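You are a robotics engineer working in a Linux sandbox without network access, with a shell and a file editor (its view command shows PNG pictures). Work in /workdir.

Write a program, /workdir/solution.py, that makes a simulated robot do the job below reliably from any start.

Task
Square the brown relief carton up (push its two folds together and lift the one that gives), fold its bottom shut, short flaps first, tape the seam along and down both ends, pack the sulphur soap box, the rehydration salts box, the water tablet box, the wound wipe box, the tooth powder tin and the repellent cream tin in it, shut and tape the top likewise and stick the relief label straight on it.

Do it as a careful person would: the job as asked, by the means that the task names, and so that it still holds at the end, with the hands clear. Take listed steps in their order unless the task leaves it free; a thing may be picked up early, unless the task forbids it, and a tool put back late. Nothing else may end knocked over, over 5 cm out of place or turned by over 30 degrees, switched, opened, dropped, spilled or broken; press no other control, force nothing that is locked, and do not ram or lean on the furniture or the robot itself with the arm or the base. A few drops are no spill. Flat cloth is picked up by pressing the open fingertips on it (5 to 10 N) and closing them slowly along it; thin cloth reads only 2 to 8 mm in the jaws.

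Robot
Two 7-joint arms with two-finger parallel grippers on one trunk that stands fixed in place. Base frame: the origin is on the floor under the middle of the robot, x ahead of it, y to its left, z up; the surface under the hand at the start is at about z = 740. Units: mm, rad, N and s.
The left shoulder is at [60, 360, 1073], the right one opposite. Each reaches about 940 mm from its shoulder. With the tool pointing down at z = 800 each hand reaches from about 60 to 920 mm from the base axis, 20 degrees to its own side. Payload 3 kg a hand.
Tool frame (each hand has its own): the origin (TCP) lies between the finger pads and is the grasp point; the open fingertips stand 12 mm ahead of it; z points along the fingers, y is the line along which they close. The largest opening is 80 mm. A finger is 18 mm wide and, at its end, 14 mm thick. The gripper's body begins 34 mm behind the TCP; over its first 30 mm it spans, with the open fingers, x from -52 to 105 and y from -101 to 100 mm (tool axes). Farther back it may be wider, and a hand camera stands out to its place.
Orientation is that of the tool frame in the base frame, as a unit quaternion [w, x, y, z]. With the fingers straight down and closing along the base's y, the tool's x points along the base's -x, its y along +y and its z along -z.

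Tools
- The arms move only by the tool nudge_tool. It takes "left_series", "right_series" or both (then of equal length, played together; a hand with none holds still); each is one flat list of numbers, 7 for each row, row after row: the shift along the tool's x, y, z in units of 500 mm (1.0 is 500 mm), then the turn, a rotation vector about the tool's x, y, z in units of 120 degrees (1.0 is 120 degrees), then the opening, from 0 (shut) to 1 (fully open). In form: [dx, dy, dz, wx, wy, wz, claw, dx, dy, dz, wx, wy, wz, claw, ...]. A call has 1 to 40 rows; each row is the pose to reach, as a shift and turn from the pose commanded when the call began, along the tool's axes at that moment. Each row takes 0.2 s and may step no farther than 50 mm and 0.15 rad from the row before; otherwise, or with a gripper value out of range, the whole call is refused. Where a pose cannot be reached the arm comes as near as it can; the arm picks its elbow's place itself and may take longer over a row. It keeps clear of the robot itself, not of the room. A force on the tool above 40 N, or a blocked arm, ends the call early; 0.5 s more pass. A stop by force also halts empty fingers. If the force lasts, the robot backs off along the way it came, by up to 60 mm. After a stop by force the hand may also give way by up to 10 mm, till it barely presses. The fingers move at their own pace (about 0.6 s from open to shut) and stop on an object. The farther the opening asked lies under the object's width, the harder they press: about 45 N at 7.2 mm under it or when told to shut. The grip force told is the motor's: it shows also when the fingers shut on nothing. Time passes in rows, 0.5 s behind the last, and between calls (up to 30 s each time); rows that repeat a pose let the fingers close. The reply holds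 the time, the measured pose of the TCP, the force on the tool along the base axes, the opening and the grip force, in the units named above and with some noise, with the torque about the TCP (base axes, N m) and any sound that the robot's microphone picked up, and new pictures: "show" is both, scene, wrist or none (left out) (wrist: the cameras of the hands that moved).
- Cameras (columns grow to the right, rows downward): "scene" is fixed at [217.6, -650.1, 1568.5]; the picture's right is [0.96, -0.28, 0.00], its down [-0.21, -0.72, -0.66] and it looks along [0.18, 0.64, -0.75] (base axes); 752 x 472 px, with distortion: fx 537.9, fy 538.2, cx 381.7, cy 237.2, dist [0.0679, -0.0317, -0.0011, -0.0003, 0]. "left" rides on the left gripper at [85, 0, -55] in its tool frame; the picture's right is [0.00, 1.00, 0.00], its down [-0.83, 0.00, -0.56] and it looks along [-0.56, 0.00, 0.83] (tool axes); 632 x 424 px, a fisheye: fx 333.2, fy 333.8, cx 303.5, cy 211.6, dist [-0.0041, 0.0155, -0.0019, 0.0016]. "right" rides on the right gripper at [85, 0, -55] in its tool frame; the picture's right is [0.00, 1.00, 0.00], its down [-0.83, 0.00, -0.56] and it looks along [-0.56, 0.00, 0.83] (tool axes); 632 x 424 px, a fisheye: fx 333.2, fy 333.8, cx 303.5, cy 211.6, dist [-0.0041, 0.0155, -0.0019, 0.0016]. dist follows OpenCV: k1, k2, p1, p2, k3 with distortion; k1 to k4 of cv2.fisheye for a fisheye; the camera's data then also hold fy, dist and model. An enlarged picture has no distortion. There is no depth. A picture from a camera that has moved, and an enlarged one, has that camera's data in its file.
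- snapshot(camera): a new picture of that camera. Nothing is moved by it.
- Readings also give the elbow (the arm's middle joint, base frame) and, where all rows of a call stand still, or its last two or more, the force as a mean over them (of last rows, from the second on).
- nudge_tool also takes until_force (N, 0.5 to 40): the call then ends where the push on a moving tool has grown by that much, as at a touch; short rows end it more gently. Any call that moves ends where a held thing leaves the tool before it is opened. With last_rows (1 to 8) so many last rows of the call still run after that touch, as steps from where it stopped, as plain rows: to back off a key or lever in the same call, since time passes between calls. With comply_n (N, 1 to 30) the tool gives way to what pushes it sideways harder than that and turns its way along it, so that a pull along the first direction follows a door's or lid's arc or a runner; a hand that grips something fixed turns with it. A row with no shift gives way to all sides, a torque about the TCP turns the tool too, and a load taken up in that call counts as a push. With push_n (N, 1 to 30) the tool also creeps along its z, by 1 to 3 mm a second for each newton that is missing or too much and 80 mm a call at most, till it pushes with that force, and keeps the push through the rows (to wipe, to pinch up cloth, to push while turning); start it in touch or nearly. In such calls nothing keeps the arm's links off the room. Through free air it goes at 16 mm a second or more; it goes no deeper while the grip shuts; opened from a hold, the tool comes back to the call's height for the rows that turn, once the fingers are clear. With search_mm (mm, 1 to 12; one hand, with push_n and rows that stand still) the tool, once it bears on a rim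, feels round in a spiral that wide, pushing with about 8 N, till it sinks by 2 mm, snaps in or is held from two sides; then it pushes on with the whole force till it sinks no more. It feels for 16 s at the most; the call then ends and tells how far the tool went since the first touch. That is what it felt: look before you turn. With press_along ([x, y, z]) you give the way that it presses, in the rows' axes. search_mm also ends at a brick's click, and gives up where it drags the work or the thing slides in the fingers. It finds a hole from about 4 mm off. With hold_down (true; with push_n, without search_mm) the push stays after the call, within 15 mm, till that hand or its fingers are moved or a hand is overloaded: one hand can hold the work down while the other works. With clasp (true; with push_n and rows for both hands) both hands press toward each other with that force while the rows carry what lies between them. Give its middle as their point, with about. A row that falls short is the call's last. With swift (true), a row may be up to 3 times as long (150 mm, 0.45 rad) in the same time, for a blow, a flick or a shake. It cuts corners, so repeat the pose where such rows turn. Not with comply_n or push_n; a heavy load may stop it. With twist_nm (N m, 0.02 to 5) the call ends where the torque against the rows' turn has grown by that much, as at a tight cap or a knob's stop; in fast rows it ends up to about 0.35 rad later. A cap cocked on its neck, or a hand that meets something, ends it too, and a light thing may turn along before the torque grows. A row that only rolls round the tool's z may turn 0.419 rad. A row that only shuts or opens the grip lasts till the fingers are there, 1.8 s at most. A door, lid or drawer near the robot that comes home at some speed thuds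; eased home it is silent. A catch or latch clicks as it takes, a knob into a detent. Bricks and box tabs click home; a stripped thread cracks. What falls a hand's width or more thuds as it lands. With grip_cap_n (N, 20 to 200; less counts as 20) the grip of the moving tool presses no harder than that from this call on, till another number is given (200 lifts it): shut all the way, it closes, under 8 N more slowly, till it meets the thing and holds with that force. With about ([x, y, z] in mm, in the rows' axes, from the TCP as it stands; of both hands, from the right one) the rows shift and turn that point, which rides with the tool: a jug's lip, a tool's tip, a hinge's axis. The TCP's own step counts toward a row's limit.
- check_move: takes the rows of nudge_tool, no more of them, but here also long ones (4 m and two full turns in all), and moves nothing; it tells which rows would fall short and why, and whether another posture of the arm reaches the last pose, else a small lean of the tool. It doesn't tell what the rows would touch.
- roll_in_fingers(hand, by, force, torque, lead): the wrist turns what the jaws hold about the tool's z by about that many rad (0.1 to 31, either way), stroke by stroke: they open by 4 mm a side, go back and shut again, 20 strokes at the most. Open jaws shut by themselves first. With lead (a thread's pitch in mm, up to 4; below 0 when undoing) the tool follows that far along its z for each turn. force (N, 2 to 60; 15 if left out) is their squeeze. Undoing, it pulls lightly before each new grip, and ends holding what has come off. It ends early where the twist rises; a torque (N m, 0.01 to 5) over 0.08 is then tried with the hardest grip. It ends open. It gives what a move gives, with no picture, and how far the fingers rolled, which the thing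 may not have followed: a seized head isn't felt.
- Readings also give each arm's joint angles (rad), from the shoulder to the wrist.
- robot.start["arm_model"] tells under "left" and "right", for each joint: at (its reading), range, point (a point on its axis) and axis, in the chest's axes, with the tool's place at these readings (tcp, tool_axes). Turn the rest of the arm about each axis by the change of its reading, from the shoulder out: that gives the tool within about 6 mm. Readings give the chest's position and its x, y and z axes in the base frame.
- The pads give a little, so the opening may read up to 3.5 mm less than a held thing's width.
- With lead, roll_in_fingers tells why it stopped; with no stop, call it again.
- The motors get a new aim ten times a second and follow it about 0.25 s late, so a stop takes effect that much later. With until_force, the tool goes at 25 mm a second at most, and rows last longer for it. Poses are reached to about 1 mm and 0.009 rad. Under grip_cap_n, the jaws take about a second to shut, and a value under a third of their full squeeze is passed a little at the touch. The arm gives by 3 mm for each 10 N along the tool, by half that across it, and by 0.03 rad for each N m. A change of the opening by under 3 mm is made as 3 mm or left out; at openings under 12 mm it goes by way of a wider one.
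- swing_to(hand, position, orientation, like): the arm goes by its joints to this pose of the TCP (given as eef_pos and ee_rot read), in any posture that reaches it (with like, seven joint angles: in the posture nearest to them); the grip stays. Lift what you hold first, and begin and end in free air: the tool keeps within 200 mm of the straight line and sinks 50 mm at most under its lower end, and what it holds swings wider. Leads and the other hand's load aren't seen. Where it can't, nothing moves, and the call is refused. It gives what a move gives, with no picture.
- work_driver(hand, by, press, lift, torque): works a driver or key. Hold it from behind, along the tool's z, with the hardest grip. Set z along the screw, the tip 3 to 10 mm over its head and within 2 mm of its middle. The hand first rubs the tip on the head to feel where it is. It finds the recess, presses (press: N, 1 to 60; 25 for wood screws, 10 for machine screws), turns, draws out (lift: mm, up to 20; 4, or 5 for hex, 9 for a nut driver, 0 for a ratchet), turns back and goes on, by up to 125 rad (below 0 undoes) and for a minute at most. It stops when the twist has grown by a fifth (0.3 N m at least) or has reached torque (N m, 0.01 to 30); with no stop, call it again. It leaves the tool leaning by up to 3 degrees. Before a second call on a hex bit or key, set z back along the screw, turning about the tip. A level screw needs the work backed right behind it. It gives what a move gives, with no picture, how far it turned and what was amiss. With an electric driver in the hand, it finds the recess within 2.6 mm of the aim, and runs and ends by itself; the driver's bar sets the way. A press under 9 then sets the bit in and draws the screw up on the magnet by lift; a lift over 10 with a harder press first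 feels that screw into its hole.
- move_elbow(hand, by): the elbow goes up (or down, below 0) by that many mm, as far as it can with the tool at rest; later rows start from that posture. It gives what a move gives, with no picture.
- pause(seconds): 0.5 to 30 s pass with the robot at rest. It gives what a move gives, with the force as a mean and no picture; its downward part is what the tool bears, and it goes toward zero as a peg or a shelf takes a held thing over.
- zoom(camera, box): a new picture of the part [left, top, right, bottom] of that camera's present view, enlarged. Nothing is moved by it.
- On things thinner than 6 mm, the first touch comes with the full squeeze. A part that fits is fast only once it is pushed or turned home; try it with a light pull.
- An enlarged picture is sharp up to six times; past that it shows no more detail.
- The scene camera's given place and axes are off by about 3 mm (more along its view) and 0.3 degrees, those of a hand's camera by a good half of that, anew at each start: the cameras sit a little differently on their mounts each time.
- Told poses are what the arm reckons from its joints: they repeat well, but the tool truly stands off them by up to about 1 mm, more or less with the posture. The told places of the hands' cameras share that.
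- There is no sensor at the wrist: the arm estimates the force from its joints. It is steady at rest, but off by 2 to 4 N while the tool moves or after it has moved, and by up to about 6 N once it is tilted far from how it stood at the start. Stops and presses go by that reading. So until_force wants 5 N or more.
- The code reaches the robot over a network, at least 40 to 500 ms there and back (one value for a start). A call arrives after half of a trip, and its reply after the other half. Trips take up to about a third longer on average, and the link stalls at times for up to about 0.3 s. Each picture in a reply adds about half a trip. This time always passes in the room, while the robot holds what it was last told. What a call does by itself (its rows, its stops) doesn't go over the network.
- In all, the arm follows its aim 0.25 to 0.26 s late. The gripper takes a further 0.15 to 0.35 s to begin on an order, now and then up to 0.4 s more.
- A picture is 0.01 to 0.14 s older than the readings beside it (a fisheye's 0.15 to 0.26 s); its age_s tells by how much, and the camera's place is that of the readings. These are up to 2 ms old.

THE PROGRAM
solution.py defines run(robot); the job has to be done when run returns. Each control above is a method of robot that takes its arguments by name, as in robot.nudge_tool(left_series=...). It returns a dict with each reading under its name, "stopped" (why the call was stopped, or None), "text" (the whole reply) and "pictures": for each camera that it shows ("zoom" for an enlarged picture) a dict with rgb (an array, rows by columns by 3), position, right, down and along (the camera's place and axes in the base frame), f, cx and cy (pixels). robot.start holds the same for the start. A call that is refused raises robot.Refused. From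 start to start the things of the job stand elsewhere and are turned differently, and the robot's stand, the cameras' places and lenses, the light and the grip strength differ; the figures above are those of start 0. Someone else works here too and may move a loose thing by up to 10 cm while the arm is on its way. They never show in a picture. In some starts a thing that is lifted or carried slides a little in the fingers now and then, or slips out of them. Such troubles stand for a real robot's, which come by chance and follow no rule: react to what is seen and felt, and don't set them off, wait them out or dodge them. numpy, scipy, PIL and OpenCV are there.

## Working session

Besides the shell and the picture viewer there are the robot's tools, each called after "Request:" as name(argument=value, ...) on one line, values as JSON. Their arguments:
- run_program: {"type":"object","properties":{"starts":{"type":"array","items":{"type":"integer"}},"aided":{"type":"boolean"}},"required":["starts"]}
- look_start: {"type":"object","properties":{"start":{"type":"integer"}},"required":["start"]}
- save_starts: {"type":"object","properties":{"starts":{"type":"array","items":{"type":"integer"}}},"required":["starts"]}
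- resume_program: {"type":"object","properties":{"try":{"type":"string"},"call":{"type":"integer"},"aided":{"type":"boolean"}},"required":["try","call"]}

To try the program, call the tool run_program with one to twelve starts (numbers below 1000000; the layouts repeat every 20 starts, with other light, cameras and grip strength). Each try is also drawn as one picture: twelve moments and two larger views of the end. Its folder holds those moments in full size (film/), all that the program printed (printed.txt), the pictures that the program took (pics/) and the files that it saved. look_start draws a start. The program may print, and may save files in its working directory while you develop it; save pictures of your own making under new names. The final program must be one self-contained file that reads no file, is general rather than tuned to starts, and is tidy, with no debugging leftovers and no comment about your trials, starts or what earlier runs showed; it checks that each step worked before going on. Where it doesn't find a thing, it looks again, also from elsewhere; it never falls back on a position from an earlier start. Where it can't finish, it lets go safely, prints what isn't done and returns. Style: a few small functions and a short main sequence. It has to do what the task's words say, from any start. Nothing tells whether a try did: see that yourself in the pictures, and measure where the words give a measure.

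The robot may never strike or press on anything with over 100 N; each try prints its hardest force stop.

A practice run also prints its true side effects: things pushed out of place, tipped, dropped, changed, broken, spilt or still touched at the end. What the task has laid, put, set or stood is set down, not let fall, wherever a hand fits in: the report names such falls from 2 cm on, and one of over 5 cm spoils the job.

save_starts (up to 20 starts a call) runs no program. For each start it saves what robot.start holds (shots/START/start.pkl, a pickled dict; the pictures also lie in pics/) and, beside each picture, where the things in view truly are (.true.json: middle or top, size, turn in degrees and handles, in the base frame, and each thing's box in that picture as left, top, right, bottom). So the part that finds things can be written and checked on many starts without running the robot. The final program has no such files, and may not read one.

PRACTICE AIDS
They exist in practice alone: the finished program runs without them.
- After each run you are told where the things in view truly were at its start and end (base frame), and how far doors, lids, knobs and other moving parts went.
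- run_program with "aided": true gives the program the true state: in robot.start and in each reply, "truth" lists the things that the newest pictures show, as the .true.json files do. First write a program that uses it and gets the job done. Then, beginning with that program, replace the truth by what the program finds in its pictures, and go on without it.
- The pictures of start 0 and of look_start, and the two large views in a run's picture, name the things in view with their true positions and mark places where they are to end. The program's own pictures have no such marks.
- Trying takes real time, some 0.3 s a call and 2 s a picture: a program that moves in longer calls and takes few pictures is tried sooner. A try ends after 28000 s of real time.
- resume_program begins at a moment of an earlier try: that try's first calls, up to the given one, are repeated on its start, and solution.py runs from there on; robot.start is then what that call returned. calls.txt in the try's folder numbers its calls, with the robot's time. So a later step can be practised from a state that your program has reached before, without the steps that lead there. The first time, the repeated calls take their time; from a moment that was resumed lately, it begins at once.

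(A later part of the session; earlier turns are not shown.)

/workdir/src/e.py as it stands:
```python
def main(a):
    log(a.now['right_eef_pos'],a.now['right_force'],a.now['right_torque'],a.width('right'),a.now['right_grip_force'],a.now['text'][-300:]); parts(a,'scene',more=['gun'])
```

View /workdir/v/m.png

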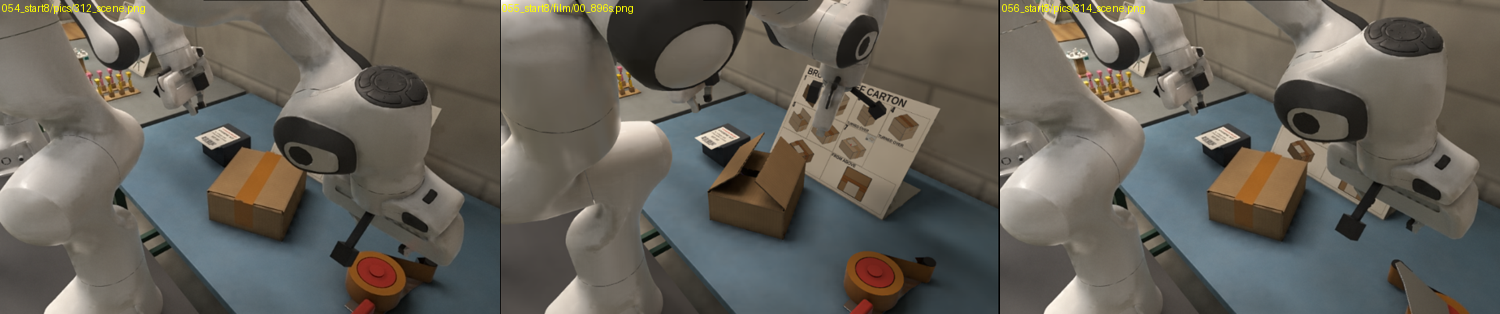

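```bash
cd /workdir; ls; ls p src; cat mk.sh; cat p/a_core.py p/b_cam.py
```

```text
L.sh
__pycache__
devlib.py
kin.py
kin2.py
lay.py
map20.py
mk.sh
mont.py
p
pics
runs
shots
solution.py
src
start0
t1.py
t_grasp.py
v
p:
a_core.py
b_cam.py
c_carton.py
d_tape.py
e_pack.py
f_label.py
z_dev.py

src:
base0.py
e.py
e1.py
e2.py
e3.py
e4.py
e5.py
e6.py
e7.py
e8.py
gun.py
sq.py
#!/bin/bash
# mk.sh N0 : dev build
cd /workdir; (cat p/[a-y]_*.py; echo; echo "N0=${1:-0}; QUIET=${2:-0}"; cat p/z_dev.py src/e.py) > solution.py; python3 -m py_compile solution.py
import cv2
import numpy as np
from scipy.optimize import minimize
from scipy.spatial.transform import Rotation

X, Y, Z = np.eye(3)
HANDS = (("left", 1), ("right", -1))
TABLE = 740.0
TIP = 12.0                      # fingertips ahead of the grasp point
STILL = (None, None, None)      # a way point that changes nothing


class Trouble(Exception):
    """A step did not work."""


# ---------------------------------------------------------------- geometry

def vec(*v):
    return np.array(v, float)


def sin(deg):
    return np.sin(np.radians(deg))


def cos(deg):
    return np.cos(np.radians(deg))


def unit(v):
    return np.asarray(v, float) / np.linalg.norm(v)


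def wrap(deg, period=360):
    return (deg + period / 2) % period - period / 2


def rot(axis, deg):
    return Rotation.from_rotvec(axis * np.radians(deg)).as_matrix()


def rotvec(R):
    return Rotation.from_matrix(R).as_rotvec()


def down(yaw):
    """Fingers down; at yaw 0 they close along y and the camera is on the robot's side."""
    return rot(Z, yaw) @ np.diag([-1.0, 1.0, -1.0])


class Place:
    """A frame on the table: calling it turns local coordinates into base ones."""

    def __init__(self, x, y, yaw):
        self.o, self.yaw, self.R = vec(x, y, TABLE), yaw, rot(Z, yaw)

    def __call__(self, *v):
        return self.o + self.R @ vec(*v)

    def local(self, p):
        return (p - self.o) @ self.R

    def moved(self, dx=0, dy=0, turn=0):
        return Place(*self(dx, dy, 0)[:2], self.yaw + turn)

    def tips(self, at, R, opening=None):
        """Hand pose with the fingertips' middle at a local point, turned by a local R."""
        R = self.R @ R
        return self(*at) - TIP * R[:, 2], R, opening


# ---------------------------------------------------------------- motion

class Arms:
    """Moves the hands through absolute poses (position, rotation, opening in mm)."""

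    def __init__(self, robot):
        self.robot, self.now = robot, robot.start
        self.aim = {h: (*self.pose(h), 80.0) for h, _ in HANDS}

    def pose(self, hand):
        w, x, y, z = self.now[hand + "_ee_rot"]
        return vec(*self.now[hand + "_eef_pos"]), Rotation.from_quat([x, y, z, w]).as_matrix()

    def force(self, hand):
        return vec(*self.now[hand + "_force"])

    def width(self, hand):
        return self.now[hand + "_grip_width"]

    def sync(self, *hands):
        for h in hands or self.aim:
            self.aim[h] = (*self.pose(h), self.aim[h][2])

    def rows(self, ways, step):
        """Cuts way points into rows, equally many for each hand; None keeps a value."""
        last = {h: self.aim[h] for h in ways}
        rows = []
        for i in range(max(map(len, ways.values()))):
            goal = {h: tuple(a if v is None else v for a, v in zip(last[h], w[min(i, len(w) - 1)]))
                    for h, w in ways.items()}
            turn = {h: rotvec(last[h][1].T @ goal[h][1]) for h in ways}
            n = max(1, *(int(np.ceil(max(np.linalg.norm(goal[h][0] - last[h][0]) / step,
                                         np.linalg.norm(turn[h]) / 0.12) - 1e-6)) for h in ways))
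            for t in np.arange(1, n + 1) / n:
                rows.append({h: (last[h][0] + t * (goal[h][0] - last[h][0]),
                                 last[h][1] @ Rotation.from_rotvec(t * turn[h]).as_matrix(),
                                 goal[h][2]) for h in ways})
            last = goal
        return rows

    def series(self, hand, rows):
        p0, R0, _ = self.aim[hand]
        return [float(v) for p, R, opening in (row[hand] for row in rows)
                for v in (*R0.T @ (p - p0) / 500, *rotvec(R0.T @ R) / np.radians(120), opening / 80)]

    def go(self, step=40, show="none", **kw):
        """go(left=way, right=way, ...); returns True if until_force ended the move."""
        ways = {h: kw.pop(h) for h, _ in HANDS if h in kw}
        rows = self.rows({h: w if isinstance(w, list) else [w] for h, w in ways.items()}, step)
        while rows:
            n = 1
            while n < min(40, len(rows)) and all(
                    np.linalg.norm(rotvec(self.aim[h][1].T @ rows[n][h][1])) < 2 for h in ways):
                n += 1
            part, rows, start = rows[:n], rows[n:], dict(self.aim)
            self.now = self.robot.nudge_tool(show="none" if rows else show, **kw,
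                                             **{h + "_series": self.series(h, part) for h in ways})
            self.aim.update(part[-1])
            stopped = self.now["stopped"]
            if stopped:
                self.sync()
            elif "push_n" in kw:
                self.follow_creep(ways, kw, start)
            if stopped and "until_force" in kw and "as much as was asked" in stopped:
                return True
            if stopped:
                raise Trouble(stopped)
            if any(np.linalg.norm(self.pose(h)[0] - self.aim[h][0]) > 14
                   or np.linalg.norm(rotvec(self.pose(h)[1].T @ self.aim[h][1])) > 0.15 for h in ways):
                self.sync()
                raise Trouble("a pose was out of reach")
        return False

    def both(self, poses, **kw):
        """Follows a list of {hand: pose}."""
        return self.go(**{h: [p[h] for p in poses] for h in poses[0]}, **kw)

    def follow_creep(self, hands, kw, start):
        for h in hands:
            p, R, opening = self.aim[h]
            along = start[h][1] @ kw["press_along"]
            give = kw["push_n"] * (0.15 + 0.15 * (along @ R[:, 2]) ** 2)
            self.aim[h] = p + along * ((self.pose(h)[0] - p) @ along + give), R, opening

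    def shifted(self, hand, by, opening=None):
        return self.aim[hand][0] + by, None, opening

    def grip(self, hand, opening):
        self.go(**{hand: [(None, None, opening)] * 4})
        return self.width(hand)

    def press(self, hand, way, along, newton, **kw):
        """Follows the way while pressing along a base direction."""
        along = [float(v) for v in self.aim[hand][1].T @ along]
        self.go(**{hand: way}, push_n=newton, press_along=along, **kw)

    def swing(self, hand, pose, like):
        x, y, z, w = Rotation.from_matrix(pose[1]).as_quat()
        self.now = self.robot.swing_to(hand=hand, position=[float(v) for v in pose[0]],
                                       orientation=[float(v) for v in (w, x, y, z)], like=like)
        self.sync(hand)

    def wait(self, seconds):
        self.now = self.robot.pause(seconds=seconds)


# ---------------------------------------------------------------- cameras

CAMERA_AT, CAMERA_ALONG = vec(85, 0, -55), unit(vec(-0.5617, 0, 0.8273))


def camera_pose(target, along, distance, right):
    """Hand pose whose camera looks at the target, with the picture's right as given."""
    along = unit(along)
    right = unit(right - along * (right @ along))
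    R = np.column_stack([right, np.cross(along, right), along]) @ \
        np.array([Y, np.cross(CAMERA_ALONG, Y), CAMERA_ALONG])
    return target - along * distance - R @ CAMERA_AT, R, 80


def project(pic, points):
    """Pixels of base points in a picture."""
    c = (points - pic["position"]) @ np.array([pic["right"], pic["down"], pic["along"]]).T
    d = pic.get("dist")
    if pic.get("model") == "fisheye":
        r = np.hypot(c[..., :1], c[..., 1:2]) + 1e-9
        t = np.arctan2(r, c[..., 2:])
        xy = c[..., :2] / r * t * np.polyval([*d[::-1], 1], t * t)
    else:
        xy = c[..., :2] / c[..., 2:]
        if d is not None:
            xy = xy * np.polyval([d[1], d[0], 1], (xy * xy).sum(-1, keepdims=True))
    return xy * [pic["f"], pic.get("fy", pic["f"])] + [pic["cx"], pic["cy"]]
```

```bash
cd /workdir; cat p/c_carton.py p/d_tape.py p/e_pack.py p/f_label.py p/z_dev.py
```

```text
# ---------------------------------------------------------------- carton

LONG, WIDE = 111.0, 97.0        # half the outer length and width
RIM = 94.0                      # height of the top creases, upright
FLOOR = 8.0


def clasp(box, half, z, roll=0, steep=False):
    """The right fingertips lie flat on one wall and turn it; a left fingertip is its pivot."""
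    pitch, side, drop = (35, 10, 13) if steep else (12, 13, 9)
    return {"left": box.tips((-13, half + 9 * sin(pitch) + 14 * sin(side), z - drop),
                             rot(Z, -side) @ rot(X, pitch - 90) @ down(90), 0),
            "right": box.tips((0, -half, z), rot(Y, roll) @ rot(X, 90) @ down(-90), 60)}


def tumble(arms, box, to, half, heights, angle):
    """Lifts the carton between both hands and turns its near side up by the angle."""
    above = clasp(box, half + 70, 330, -angle)
    arms.swing("left", above["left"], [.5, .3, .3, 2.2, 2.3, .6, .4])
    arms.swing("right", above["right"], [.5, .4, -.7, 1.9, .9, 2, .4 - np.radians(angle)])
    arms.both([above, clasp(box, half + 30, heights[0], -angle)])
    arms.both([clasp(box, half - 6, heights[0], -angle)], step=5)
    if (arms.force("left") - arms.force("right")) @ box.R[:, 1] < 12:
        raise Trouble("the carton is not between the hands")
    for b, roll in ((box, -angle), (to, -angle*.75), (to, -angle / 2), (to, -angle/4), (to, 0)):
        arms.both([clasp(b, half - 6, 195, roll)], step=15, show='scene'); parts(arms)
    low = heights[1] < 120
    arms.both([clasp(to, half - 6, max(120, heights[1] + 10), 0, steep) for steep in (False, low)], step=15, show='scene'); parts(arms)
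    arms.both([clasp(to, half - 6, heights[1] - 2, 0, low)], step=5, show='scene'); parts(arms)
    arms.both([clasp(to, half + 20, heights[1], 0, low)], step=8)
    arms.both([clasp(to, half + 70, 330, 0, low)])


def on_flap(box, side, crease, phi, reach=58, lean=25, out=0, skew=0):
    """Both fingertips on the outside of a flap that is folded in by phi; side 0 is the left wall."""
    R = rot(X, -lean)
    at = vec(0, (LONG if side % 180 else WIDE) + out - reach * sin(phi) + 3 * cos(phi),
             crease + reach * cos(phi) + 5 * sin(phi)) + np.clip(90 - phi - lean, -9, 9) * R[:, 1]
    return box.moved(turn=side).tips(at, rot(Y, skew) @ R @ down(-90), 0 if skew else 50)


# ---------------------------------------------------------------- tape gun

ROLLER = vec(139, -52, 30)                  # in the gun's frame: nose, roll side, up
GUN_GRIP = vec(-45, -19.5, 30), rot(Y, -18) @ down(0)


def gun_grip(gun, up=0, opening=None):
    return gun(*GUN_GRIP[0]) + up * Z, gun.R @ GUN_GRIP[1], opening


def roller_at(box, x, z, tilt, y=0):
    """Hand pose that puts the roller over the seam; the handle leans by tilt toward -x."""
    nose, side = vec(sin(tilt), 0, -cos(tilt)), vec(cos(tilt), 0, sin(tilt))
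    R = box.R @ np.column_stack([nose, side, np.cross(nose, side)])
    return box(x, y, z) + R @ (GUN_GRIP[0] - ROLLER), R @ GUN_GRIP[1], None


def hold(arms, box, at, R, opening):
    """The left fingertips come down on the carton's top and stay pressing."""
    arms.go(left=box.tips(at + Z * 5, R, opening), step=15)
    arms.press("left", [STILL] * 8, -Z, 14, hold_down=True)


def flatten(arms, box, top):
    """Pushes both long flaps down and holds them, leaning clear of the right arm."""
    R = rot(Y, -30) @ down(0)
    arms.go(left=[box.tips((-40, 100, top + 130), R, 80), box.tips((-40, 0, top + 80), R)])
    arms.go(left=box.tips((-40, 0, top + 7), R), step=15); parts(arms,'scene')
    hold(arms, box, vec(-72, 0, top + 2), rot(Z, -52) @ R, 80)


def stroke(arms, box, top):
    """Rolls the tape up the far end, along the seam and down the near end, and cuts it."""
    def move(*way, step=8):
        arms.go(right=[roller_at(box, x, top + z, *rest) for x, z, *rest in way], step=step)

    def roll(way, along, newton, step=5):
        arms.press("right", [roller_at(box, x, top + z, tilt) for x, z, tilt in way], box.R @ along, newton, step=step)
        p, R, _ = arms.aim["right"]
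        return box.local(p - R @ GUN_GRIP[1].T @ (GUN_GRIP[0] - ROLLER)) - top * Z

    tilt = -10 if top > 150 else 0
    arms.swing("right", roller_at(box, 20, 290, 0, -200), [-.8, .7, .6, 1.3, .6, 2.1, 1])
    move((132, 50, 0, -60), (132, 30, tilt), (132, -55, tilt), (128, -55, tilt), step=30)
    x = roll([(128, -55, tilt)] * 8, -X, 5)[0]
    x = roll([(x, -8, tilt)], -X, 5)[0]
    move((x + 2, 4, tilt), (x + 1, 12, tilt), (x - 4, 16, tilt), (104, 16, tilt / 2), (102, 15, 0))
    z = roll([(102, 15, 0)] * 6 + [(50, 15, 0)], -Z, 8)[2]
    arms.go(left=[arms.shifted("left", 30 * Z), arms.shifted("left", box.R @ vec(35, 170, 100))])
    z = roll([(-60, z, 3)], -Z, 8, 8)[2]
    R = rot(X, -20) @ down(-90)
    arms.go(left=[box.tips((85, 150, top + 70), R, 30), box.tips((80, 30, top + 40), R)])
    hold(arms, box, vec(80, 30, top + 3), R, 30)
    z = roll([(-104, z, 3)], -Z, 8)[2]
    move((-106, z + 8, 3), (-110, z + 8, 52), (-120, z + 4, 52), (-125, 2, 52), (-125, -6, 52))
    x = roll([(-125, -6, 52)] * 6, X, 5)[0]
    x = roll([(x, -55, 52)], X, 5)[0]
    move((x, -55, 43), (x, -55, 40), (x, -55, 40))
    move((-140, -50, 40), (-150, 30, 20), step=15)
    arms.go(left=[box.tips((80, 40, top + 50), R), box.tips((60, 200, top + 120), R)])
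    move((-60, 40, 0, -200), step=40)


# ---------------------------------------------------------------- packing

# size; then row, column and height of its place in the carton, and the hand's lean there
GOODS = {"sulphur soap box": ((78, 48, 28), 1, 1, 0, 15),
         "water tablet box": ((70, 42, 24), -1, 1, 0, 16),
         "rehydration salts box": ((72, 48, 32), -1, -1, 0, 8),
         "wound wipe box": ((66, 50, 30), 1, -1, 0, 10),
         "tooth powder tin": ((46, 46, 34), -1, 1, 24, 3),
         "repellent cream tin": ((50, 50, 28), 1, 1, 28, 3)}
DEPTH = 14.0                    # how far the fingertips reach down a thing's sides


def hand_points(pose):
    """Points on the underside of the hand and of its way down."""
    p, R, opening = pose
    fingers = [(x, s * (opening / 2 + t), z) for x in (-9, 9) for s in (-1, 1)
               for z, t in ((12, 0), (12, 14), (-10, 18), (-34, 26))]
    body = [(x, y, -34) for x in (-31, 31) for y in np.linspace(-101, 101, 9)]
    camera = [(x, y, z) for x, z in ((65, -34), (105, -34), (-52, -44)) for y in (-25, 25)]
    return p + np.array(fingers + body + camera) @ R.T


def room(points, blocks):
    """Least distance of the points from blocks (place, size) that stand on the table."""
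    return min(((abs(place.local(points)) - vec(*size) * [.5, .5, 1]).max(1)).min() for place, size in blocks)


def best_pose(place, turns, height, opening, blocks):
    """The roomiest way to bring the left fingertips down over a place."""
    def worth(pose):
        yaw = np.degrees(np.arctan2(-pose[1][1, 0], -pose[1][0, 0]))
        return min(room(hand_points(pose), blocks), 20) - abs(wrap(yaw + 80)) / 40 - 99 * (55 < yaw < 115)
    pose = max((place.tips((0, 0, height), down(t), opening) for t in turns), key=worth)
    return pose, room(hand_points(pose), blocks)


def best_grasp(place, size, blocks):
    turns = range(0, 360, 15 if size[0] == size[1] else 180)
    return best_pose(place, turns, size[2] - DEPTH, size[1] + 22, blocks)


# ---------------------------------------------------------------- label

def pinch(label, x, z, pitch, opening=None):
    """Left hand pose at the label's near end, one finger above it and one below."""
    return label.tips((x, 0, z), rot(Y, pitch - 90) @ down(-90), opening)


def turn_shut_carton(arms, box, by):
    """A fingertip on each long wall turns the carton clockwise."""
    def pushers(turn, gap, z):
        b = box.moved(turn=turn)
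        return {h: b.tips((s * 75, s * (WIDE + 9 + gap), z), rot(X, -s * 10) @ down(-s * 90), 0) for h, s in HANDS}
    arms.both([pushers(0, 25, 220), pushers(0, 12, 68)])
    arms.both([pushers(t, 0, 68) for t in np.linspace(0, by, 15)], step=10)
    arms.both([pushers(by, 12, 68), pushers(by, 25, 220)])

# ======== dev harness
import json, builtins
def log(*a):
    with open('log.txt','a') as f: f.write(' '.join(str(x) for x in a)+'\n')
class Spy:
    def __init__(s,r): s.r=r; s.start=r.start; s.Refused=r.Refused; s.n=N0; s.truth={}; s.take(r.start)
    def take(s,o):
        for t in o.get('truth',[]) or []: s.truth[t['name']]=t
    def __getattr__(s,k):
        def f(**kw):
            o=getattr(s.r,k)(**kw); s.n+=1
            if o.get('pictures'): s.take(o)
            hs=[h for h in('left','right') if h+'_series' in kw or kw.get('hand')==h]
            if k in('nudge_tool','swing_to','move_elbow') and not QUIET:
                log(f"{s.n}[{o['time']:.0f}]"+''.join(f" {h[0]}{np.round(o[h+'_eef_pos']).astype(int).tolist()} F{np.round(o[h+'_force']).astype(int).tolist()}"+(f" w{o[h+'_grip_width']}" if o[h+'_grip_force']>2 else '') for h in hs).replace(', ',','),(o['stopped'] or '')[8:110])
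            ex=[l for l in o['text'].split('\n') if not l.startswith(('left_','right_','time','chest','left joints','right joints','stops so far','stopped in'))]
            if ex and k not in('zoom','snapshot'): log(f'   {s.n} TEXT',str(ex)[:230])
            return o
        return f
def J(a,*hs): log('   q',*[np.round(a.now[h+'_joint angles'],2).tolist() for h in hs or('left','right')])
def parts(a,cam=None,more=()):
    if cam: o=a.robot.snapshot(camera=cam)
    else: o=a.now
    out=[]
    for t in o.get('truth',[]):
        n=t['name']
        if n=='brown relief carton': out.append(f"C{t['centre']} y{t['yaw']} t{t['tilt']}")
        elif n.endswith('inside'): out.append(f"I{t['top']}")
        elif 'now' in t: out.append(f"{''.join(w[0] if w!='back' else 'k' for w in n[20:].split())} {t['now']:.0f}")
        elif any(m in n for m in more): out.append(f"{n} {t.get('centre')} y{t.get('yaw')} t{t.get('tilt')} {t.get('size') if 'label' in n else ''}")
    log('   T',' | '.join(sorted(out)).replace('.0','').replace(', ',','))
def peek(a,cam,P,half=70):
    pic=a.robot.snapshot(camera=cam)['pictures'][cam]
    u,v=project(pic,P[None])[0]; H,W=pic['rgb'].shape[:2]
    u=np.clip(u,half,W-half);v=np.clip(v,half,H-half)
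    return a.robot.zoom(camera=cam,box=[int(u-half),int(v-half),int(u+half),int(v+half)])['pictures']['zoom']
def run(robot):
    a=Arms(Spy(robot))
    for h,_ in HANDS:
        a.aim[h]=(*a.pose(h),0 if a.now[h+'_grip_force']>5 else min(80,a.width(h)))
    try: main(a)
    except Trouble as e:
        log('TROUBLE',e); robot.snapshot(camera='scene')
    except Exception as e:
        import traceback; log(traceback.format_exc()[-700:]); robot.snapshot(camera='scene')
```

```bash
cd /workdir; for f in src/sq.py src/e2.py src/e4.py src/e5.py; do echo "#### $f"; cat $f; done
```

```text
#### src/sq.py
def sq(b):
    b.move(right=([403,-330,900],down(-90),80),left=([353,-60,960],down(-90),45))
    b.move(right=([403,-330,780],None))
    b.move(right=([403,-330,755],None),step=3,until_force=6)
    p=b.cmd['right'][0]+[0,0,-2]
    b.move(right=[(p,None)]*3+[(p+[-55,-10,0],None)],step=10)
    b.move(right=(p+[-50,0,130],None),show='scene'); parts(b)
    c=T(b,'brown relief carton'); Rc=rot(Z,c['yaw']+90); o=A([*c['centre'][:2],740])
    P=lambda u,v,z:o+Rc@A([u,v,z])
    RL=Rc@down(-90); RR=Rc@down(-90)
    b.move(left=(P(0,125,160),RL,45),right=(P(0,-315,160),RR,45))
    b.move(left=(P(0,125,30),RL),right=(P(0,-315,30),RR))
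    b.move(left=(P(0,125,13),RL),right=(P(0,-315,13.5),RR),step=10)
    b.move(left=(P(0,112,13),RL),right=(P(0,-303,13.5),RR),step=3)
    def arc(t,c): 
        t=np.radians(t); return (P(0,-110-190*np.cos(t)-9+c,13.5+190*(np.sin(t)-.035)),RR)
    b.move(left=(P(0,111,13),RL),right=[arc(t,8) for t in (4,6,8,10)])
    b.move(left=(P(0,117,13),RL),right=[arc(t,c) for t,c in ((13,7),(16,6),(20,4),(25,2),(30,1))])
    b.move(left=(P(0,119,13),RL),right=[arc(t,0) for t in range(35,51,5)],show='scene'); parts(b)
    return P,Rc
#### src/e2.py
def main(a):
    b0=Place(451,-290,-90.7); b1=Place(470,-295,28-180+180)
    b0=Place(451,-290,89.3)
    def pin(b,dz=0,g=0): return (b(0,97,186.5+75+dz),b.R@down(0),g)
    W=[Place(*(b0.o+(b1.o-b0.o)*t)[:2],b0.yaw+(b1.yaw-b0.yaw)*t) for t in np.linspace(0,1,12)]
    a.go(right=[pin(b,1) for b in W]); box=b1
    a.go(right=[pin(box,0,60)]*4+[pin(box,80,60)],show='scene'); parts(a)
    def push(f,al,rho=58,out=0):
        W={}
        for h,s in HANDS:
            R=rot(X,-s*al)@down(-s*90)
            W[h]=box.tips(vec(0,s*(97+out-rho*sin(f)+3*cos(f)),186.5+rho*cos(f)+5*sin(f))+np.clip((90-f-al),-9,9)*R[:,0],R,50)
        return W
    def go(K,**kw):
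        W=[push(*k) for k in K]
        a.go(left=[w['left'] for w in W],right=[w['right'] for w in W],show='scene',**kw); parts(a)
    go([(0,10,170,40),(0,25,62,30)]); J(a)
    go([(f,25) for f in [*range(0,91,10),93]]); a.wait(25)
    go([(70,25),(45,25),(30,25,80),(0,10,170,40)]); J(a)
    gun=Place(427,-651,2)
    R=rot(X,-20)@down(0)
    a.go(left=box.tips((-80,0,330),down(0),80),right=gun_grip(gun,300,60)); J(a)
    a.go(right=[gun_grip(gun,50)]); a.go(right=gun_grip(gun),step=15); a.grip('right',0)
    a.go(right=gun_grip(gun,40),step=10); a.go(right=gun_grip(gun,250)); J(a)
    a.go(left=box.tips((-80,0,194),down(0)),step=20)
    a.press('left',[(None,None,None)]*8,-Z,14,hold_down=True,show='scene'); parts(a); J(a)
    top=189
    a.go(right=[roller_at(box,140,top+20,0,-230),roller_at(box,145,top-55,0,-130),roller_at(box,135,top-55,0)],show='scene'); J(a); parts(a,more=['gun'])
#### src/e4.py
GOODS={'sulphur soap box':(78,48,28),'rehydration salts box':(72,48,32),'water tablet box':(70,42,24),'wound wipe box':(66,50,30),'tooth powder tin':(46,46,34),'repellent cream tin':(50,50,28)}
def splay(box,phi,up=0):
    return {h:box.tips((0,s*(85+70*sin(phi)),RIM+2+70*cos(phi)+up),rot(X,-s*8)@down(-s*90),50) for h,s in HANDS}
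def main(a):
    box=Place(474,-290,28)
    tumble(a,box,box,WIDE,(117,72),180); parts(a,'scene'); J(a)
    p=splay(box,-5,150)
    a.swing('left',box.tips((0,200,380),down(-90)),[.5,.3,.4,1.9,0,1,0]); a.swing('right',box.tips((0,-200,380),down(90)),[.5,-.3,-.5,2.2,0,1,-2]); J(a)
    a.both([p])
    a.both([splay(box,-7,50),splay(box,-7)],step=15,show='scene'); parts(a)
    a.both([splay(box,f) for f in range(0,51,10)],show='scene'); parts(a)
    a.both([splay(box,f) for f in range(60,101,10)],show='scene'); parts(a)
    a.wait(25)
    a.both([splay(box,70),splay(box,40),splay(box,40,100)],show='scene'); parts(a)
    a.go(right=((450,-600,1050),down(0),60)); a.wait(10); parts(a,'scene')
#### src/e5.py
AT={'sulphur soap box':(279,-74,87),'rehydration salts box':(400,62,-102),'water tablet box':(295,39,138),'wound wipe box':(604,161,-171),'tooth powder tin':(418,173,0),'repellent cream tin':(504,170,0)}
def lifted(pose,dz): return pose[0]+dz*Z,pose[1],pose[2]
def yawof(R): return np.degrees(np.arctan2(-R[1,0],-R[0,0]))
def travel(a,pose,**kw):
    p,R,o=a.aim['left']; y0,y1=[wrap(yawof(r)+100)-100 for r in(R,pose[1])]
    top=TABLE+275
    w=[(vec(*p[:2],top),R,None)]+[(vec(*(p+(pose[0]-p)*t)[:2],top),down(y0+(y1-y0)*t),pose[2]) for t in(.34,.67)]+[(vec(*pose[0][:2],top),*pose[1:]),pose]
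    a.go(left=w,**kw)
def main(a):
    box=Place(471,-288,28); F=Place(544,-34,0)
    at={n:Place(*v) for n,v in AT.items()}
    for n,(size,r,s,z0,tilt) in GOODS.items():
        l,w,h=size
        if n[:4] in('sulp','wate') and N0>140: at.pop(n); continue
        it=at.pop(n)
        fixed=[(F,(120,118,76)),(F.moved(-28),(110,91,76)),(box,(226,360,190))]
        blocks=fixed+[(p,GOODS[k][0]) for k,p in at.items()]
        for k in range(4):
            pose,g=best_grasp(it,size,blocks)
            travel(a,lifted(pose,90),show='wrist')
            t=a.robot.truth[n]; it=Place(*t['centre'][:2],t['yaw'])
            pose,g=best_grasp(it,size,blocks); log(n,t['centre'],t['yaw'],'room',round(g))
            if g<8:
                tos=[it.moved(d*cos(q),d*sin(q)) for d in(40,70) for q in range(0,360,30)]
                body=lambda p:np.array([p(x*l/2,y*w/2,5) for x in(-1,0,1) for y in(-1,0,1)])
                to=max(tos,key=lambda p:min(best_grasp(p,size,blocks)[1],20)+min(room(body(p),blocks),20)-np.linalg.norm(p.o-it.o)/20)
                pose,g=best_pose(it,range(0,360,15),h+2,6,blocks); log('drag',(to.o-it.o).round(),round(g))
                travel(a,lifted(pose,20)); a.go(left=lifted(pose,3),step=8)
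                a.press('left',[(None,None,None)]*6,-Z,5); a.press('left',a.shifted('left',to.o-it.o),-Z,5,step=8)
                a.go(left=a.shifted('left',Z*60)); it=to; continue
            a.go(left=[lifted(pose,90),lifted(pose,DEPTH+12)])
            a.go(left=pose,step=5,until_force=10); wd=a.grip('left',0)
            if wd>20: break
        R=rot(X,s*tilt)@down(0 if r>0 else -180)
        p=vec(r*45,s*45,FLOOR+z0+h-DEPTH+w/2*sin(tilt))-(h-DEPTH)*vec(0,s*sin(tilt),0)
        travel(a,box.tips(p+[0,0,30],R,0))
        st=a.go(left=box.tips(p-[0,0,4],R),step=3,until_force=6)
        log(n,wd,st,'tip',(box.local(a.pose('left')[0]+TIP*a.pose('left')[1][:,2])-p).round(1))
        a.go(left=[(None,None,w+10)]*4); 
        a.go(left=box.tips(p+[0,0,230],R),show='wrist'); parts(a,more=[n])
    a.go(left=box.tips((0,250,300),down(-90),50)); J(a)
```

```bash
cd /workdir; for f in src/e6.py src/e7.py src/e8.py; do echo "#### $f"; cat $f; done; for n in 020 022 023 026 056 057; do echo "#### $n"; sed -n '/^def main/,$p' runs/${n}_start8/solution.py; done
```

```text
#### src/e6.py
def lifted(pose,dz): return pose[0]+dz*Z,pose[1],pose[2]
def main(a):
    box=Place(471,-284,29)
    S=lambda phi,**k:{'left':on_flap(box,-90,90,phi,60-phi/9,8,skew=-12,**k),'right':on_flap(box,90,90,phi,60-phi/9,0,**k)}
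    up=lambda P,dz:{h:lifted(p,dz) for h,p in P.items()}
    a.both([up(S(0,out=15),70)]); J(a)
    a.both([S(0,out=15)],show='scene')
    a.both([S(p) for p in [*range(0,91,10),96]],show='scene'); parts(a); J(a)
    a.wait(15)
    a.both([S(70),S(45),up(S(45,out=20),70)],show='scene'); parts(a)
    a.go(left=box.tips((0,230,260),down(-90)))
    R=rot(X,10)@down(90)
    a.go(right=[box.tips((0,-45,230),R,80),box.tips((0,-45,150),R)])
    a.go(right=box.tips((0,-45,85),R),step=8,show='scene'); parts(a); J(a)
    a.press('right',[(None,None,None)]*10,-Z,10,hold_down=True,show='scene'); parts(a)
    def fold(h,side):
        f=lambda phi,r,**k:on_flap(box,side,RIM,phi,r,**k)
        a.go(**{h:[lifted(f(-65,85,out=20),100),f(-65,85,out=20),f(-65,85)]})
        a.go(**{h:[f(p,np.interp(p,[-65,0],[85,60])) for p in range(-60,1,10)]},show='scene'); parts(a)
        a.go(**{h:[f(p,60) for p in range(10,41,10)]},show='scene'); parts(a)
        a.go(**{h:[f(p,60) for p in(50,60,70,80,88)]},show='scene'); parts(a)
    fold('left',0)
    a.press('left',[(None,None,None)]*8,-Z,10,hold_down=True)
    a.go(right=[box.tips((0,-55,130),R),box.tips((0,-70,220),R)],show='scene'); parts(a)
    fold('right',180)
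    a.go(right=on_flap(box,180,RIM,92,60))
    a.wait(30)
    W=lambda *k,**kw:{h:on_flap(box,s,RIM,*k,**kw) for h,s in(('left',0),('right',180))}
    a.both([W(70),W(45),W(30,80),W(0,170,10,40)],show='scene'); parts(a); J(a)
    a.wait(10); parts(a,'scene')
#### src/e7.py
def main(a):
    box=Place(473,-286,30); gun=Place(429,-653,2); top=96.5
    a.go(left=box.tips((0,250,280),down(-90),80),right=gun_grip(gun,300,60))
    flatten(a,box,top); parts(a,'scene')
    c=a.robot.truth['brown relief carton']; box=Place(*c['centre'][:2],c['yaw']).moved(0,-95.5)
    a.go(right=[gun_grip(gun,50)]); a.go(right=gun_grip(gun),step=15); a.grip('right',0)
    a.go(right=gun_grip(gun,40),step=10); a.go(right=gun_grip(gun,250))
    stroke(a,box,top); parts(a,'scene',more=['gun'])
    a.go(right=[gun_grip(gun,200),gun_grip(gun,20)])
    a.go(right=gun_grip(gun,1),step=5); a.grip('right',60); a.go(right=gun_grip(gun,200)); parts(a,'scene',more=['gun'])
    peek(a,'scene',box(0,0,70),90)
#### src/e8.py
def main(a):
    box=Place(446,-275,-27); lab=box.moved(0,46); top=96.5
    def see(P=lab(0,0,110),h=60): peek(a,'scene',P,h); parts(a,more=['relief label'])
    R=rot(Y,28)@down(180); a.aim['right']=(*a.pose('right'),50)
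    a.go(right=[lab.tips((70,-60,top+130),R),lab.tips((40,0,top+30),R)]); J(a)
    a.go(right=lab.tips((38,0,top+8),R),step=8)
    a.press('right',[STILL]*8,-Z,8,hold_down=True); see()
    a.grip('left',20); see()
    a.go(left=[pinch(lab,-60,top+42,42)],step=3); see()
    a.go(left=[pinch(lab,-110,top+110,42),pinch(lab.moved(0,100),-110,top+160,42)]); see()
    a.press('right',[a.shifted('right',lab.R@vec(-88,0,0))],-Z,8,step=6); see()
    a.go(right=[a.shifted('right',Z*60),box.tips((60,-260,280),down(180))]); see()
#### 020
def main(b):
    o=A([357,-246,740.]); Rc=rot(Z,-1)
    P=lambda u,v,z:o+Rc@A([u,v,z])
    RL=Rc@down(-90); RR=Rc@down(90)
    def dia(t,g,al,ar,vb,c=0,zb=0):
        g0=np.degrees(np.arctan2(190*sd(t),220+190*cd(t))); e=max(0,g0-g)
        L=A([vb+220*cd(e),zb+2+220*sd(e)]); R=A([vb-190*cd(t-e),zb+2+190*sd(t-e)])
        l=(P(0,L[0]+(9-c)*cd(al),L[1]-9*sd(al)+11),Rc@rot(X,-al)@down(-90))
        r=(P(0,R[0]-(9-c)*cd(ar),R[1]-9*sd(ar)+5),Rc@rot(X,ar)@down(90))
        return l,r
    def go(K,**kw):
        W=[dia(*k) for k in K]
        b.move(left=[w[0] for w in W],right=[w[1] for w in W],show='scene',**kw); parts(b)
    k=lambda t:(t,11,max(0,t-75)*.3,max(0,t-75)*.15,-110-(t-30)*.7)
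    go([k(t) for t in (114,118,122,126)])
    b.r.pause(seconds=30)
    go([k(t) for t in range(122,101,-4)])
    go([k(t) for t in range(98,85,-4)])
    pl,pr=b.cmd['left'][0],b.cmd['right'][0]
    b.move(left=(pl+[0,60,60],None),right=(pr+[0,-40,60],None),show='scene'); parts(b)
    for i in range(4):
        b.last=b.r.pause(seconds=5*2**min(i,2)); see(b)
#### 022
def main(b):
    def hands(mid,Q,gap,al=90,g=60):
        out={}
        for h,s in(('left',1),('right',-1)):
            R=Q@rot(X,-s*al)@down(s*90)
            out[h]=(mid+Q@A([0,s*gap/2,0])-R[:,2]*12,R,g)
        return out
    mid=(b.cmd['left'][0]+b.cmd['right'][0])/2; Rc=rot(Z,-1); Q=Rc@rot(Y,-90)
    for h,w in hands(mid,Q,218).items(): b.cmd[h]=w[:2]
    mid=A([490,-290,945.])
    b.move(**hands(mid,Q,218))
    b.move(**hands(mid,Rc,218),show='scene'); parts(b); J(b)
    mid[2]=885
    b.move(**hands(mid,Rc,218),step=10)
    b.move(**hands(mid-[0,0,15],Rc,218),step=3,until_force=6)
    mid=(b.cmd['left'][0]+b.cmd['right'][0])/2
    b.move(**hands(mid,Rc,280),step=8,show='scene'); parts(b)
    c=T(b,'brown relief carton'); o=A(c['centre'])+Rc@A([96,0,45.5]); print(o)
    def push(f,al,rho=42,out=0):
        W={}
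        for h,s in(('left',1),('right',-1)):
            R=Rc@rot(X,-s*al)@DOWN
            W[h]=(o+Rc@A([24,s*(113+out-rho*sd(f)),rho*cd(f)])-s*14*R[:,1]-12*R[:,2],R,0)
        return W
    def go(K,**kw):
        W=[push(*k) for k in K]
        b.move(left=[w['left'] for w in W],right=[w['right'] for w in W],show='both',**kw); parts(b)
    b.move(**hands(mid+[0,0,100],Rc,320))
    go([(0,75,42,40)]); J(b)
    go([(f,max(35,75-f*.6)) for f in range(0,46,15)])
    go([(f,max(35,75-f*.6)) for f in range(60,91,15)])
    go([(f,35) for f in (100,110)])
    go([(f,32) for f in (118,125)])
    b.r.pause(seconds=30)
    go([(90,35),(60,40),(30,50,60),(0,50,100,60)])
    b.r.pause(seconds=10); see(b)
#### 023
def main(b):
    def hands(mid,Q,gap,al=90,g=60):
        out={}
        for h,s in(('left',1),('right',-1)):
            R=Q@rot(X,-s*al)@down(s*90)
            out[h]=(mid+Q@A([0,s*gap/2,0])-R[:,2]*12,R,g)
        return out
    mid=(b.cmd['left'][0]+b.cmd['right'][0])/2; Rc=rot(Z,-1); Q=Rc@rot(Y,-90)
    Rc=rot(Z,-1.3); o=A([453,-289.5,926.5])
    def push(f,al,rho=42,out=0):
        W={}
        for h,s in(('left',1),('right',-1)):
            R=Rc@rot(X,-s*al)@DOWN
            W[h]=(o+Rc@A([24,s*(113+out-rho*sd(f)),rho*cd(f)])-s*14*R[:,1]-12*R[:,2],R,0)
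        return W
    def go(K,**kw):
        W=[push(*k) for k in K]
        b.move(left=[w['left'] for w in W],right=[w['right'] for w in W],show='both',**kw); parts(b)
    b.move(**hands(mid+[0,0,100],Rc,320))
    go([(0,75,42,40)]); J(b)
    go([(f,max(35,75-f*.6)) for f in range(0,46,15)])
    go([(f,max(35,75-f*.6)) for f in range(60,91,15)])
    go([(f,35) for f in (100,110)])
    go([(f,32) for f in (118,125)])
    b.r.pause(seconds=30)
    go([(90,35),(60,40),(30,50,60),(0,50,100,60)])
    b.r.pause(seconds=10); see(b)
#### 026
def main(b):
    Rc=rot(Z,-1.5); o=A([452,-289.5,926.5])
    def push(f,al,rho=42,out=0):
        W={}
        for h,s in(('left',1),('right',-1)):
            R=Rc@rot(X,-s*al)@DOWN
            W[h]=(o+Rc@A([24,s*(113+out-rho*sd(f)),rho*cd(f)])-s*14*R[:,1]-12*R[:,2],R,0)
        return W
    def go(K,**kw):
        W=[push(*k) for k in K]
        b.move(left=[w['left'] for w in W],right=[w['right'] for w in W],show='scene',**kw); parts(b)
    for top,n in ((125,4),(135,0),(135,1),(145,0),(145,1),(155,1)):
        print('fold',top,n*30)
        go([(30,45,60),(60,40),(90,35),(110,35),(120,32)]+[(f,min(32,32-(f-125)*.6)) for f in range(125,top+1,5)])
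        for i in range(n): b.r.pause(seconds=30)
        go([(120,32),(90,35),(60,40),(30,45,60)])
#### 056
def main(a):
    box=Place(470,-287,29); lab=Place(516,-34,0)
    def see(P=lab(-30,0,75),h=60): peek(a,'right',P,h); parts(a,more=['relief label'])
    turn_shut_carton(a,box,-55); J(a); parts(a,'scene')
    a.go(left=lab.tips((-100,0,250),down(-90),44))
    a.go(right=[camera_pose(lab(-40,0,75),vec(0,1,-.55),290,-X)])
    a.go(left=[pinch(lab,-80,150,40),pinch(lab,-60,84,40)]); J(a)
    a.go(left=[pinch(lab,-38,84,40)],step=8); see()
    a.grip('left',0); see()
    a.go(left=[pinch(lab,-35,105,40)],step=5); see()
    a.go(left=[pinch(lab,-25,135,40)],step=5); see(lab(-10,0,110),90)
    a.go(left=[pinch(lab,-25,190,40)],step=8); see(lab(10,0,150),90); J(a)
    a.go(left=[pinch(lab,-25,190,25)],step=8); see(lab(10,0,150),90); J(a)
#### 057
def main(a):
    box=Place(446,-275,-27); lab=box.moved(0,46); top=96.5
    def see(P=lab(0,0,110),h=75): peek(a,'scene',P,h); parts(a,more=['relief label'])
    a.go(right=box.tips((60,-260,280),down(180),50))
    a.go(left=[pinch(lab,-6,top+130,42),pinch(lab,-6,top+85,42)]); J(a); see()
    a.go(left=[pinch(lab,-6,top+72,42)],step=4); see()
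    a.go(left=[pinch(lab,-20,top+52,42),pinch(lab,-31,top+28,42)],step=4); see()
    a.go(right=[lab.tips((38,-60,top+130),down(180)),lab.tips((38,0,top+30),down(180))]); J(a)
    a.go(right=lab.tips((38,0,top+4),down(180)),step=8)
    a.press('right',[STILL]*8,-Z,8,hold_down=True); see()
    a.grip('left',20)
    a.go(left=[pinch(lab,-60,top+42,42)],step=3); see()
    a.go(left=[pinch(lab,-110,top+110,42)]); 
    a.press('right',[a.shifted('right',lab.R@vec(-84,0,0))],-Z,8,step=6)
    a.go(right=[a.shifted('right',Z*60),box.tips((60,-260,280),down(180))]); see()
```

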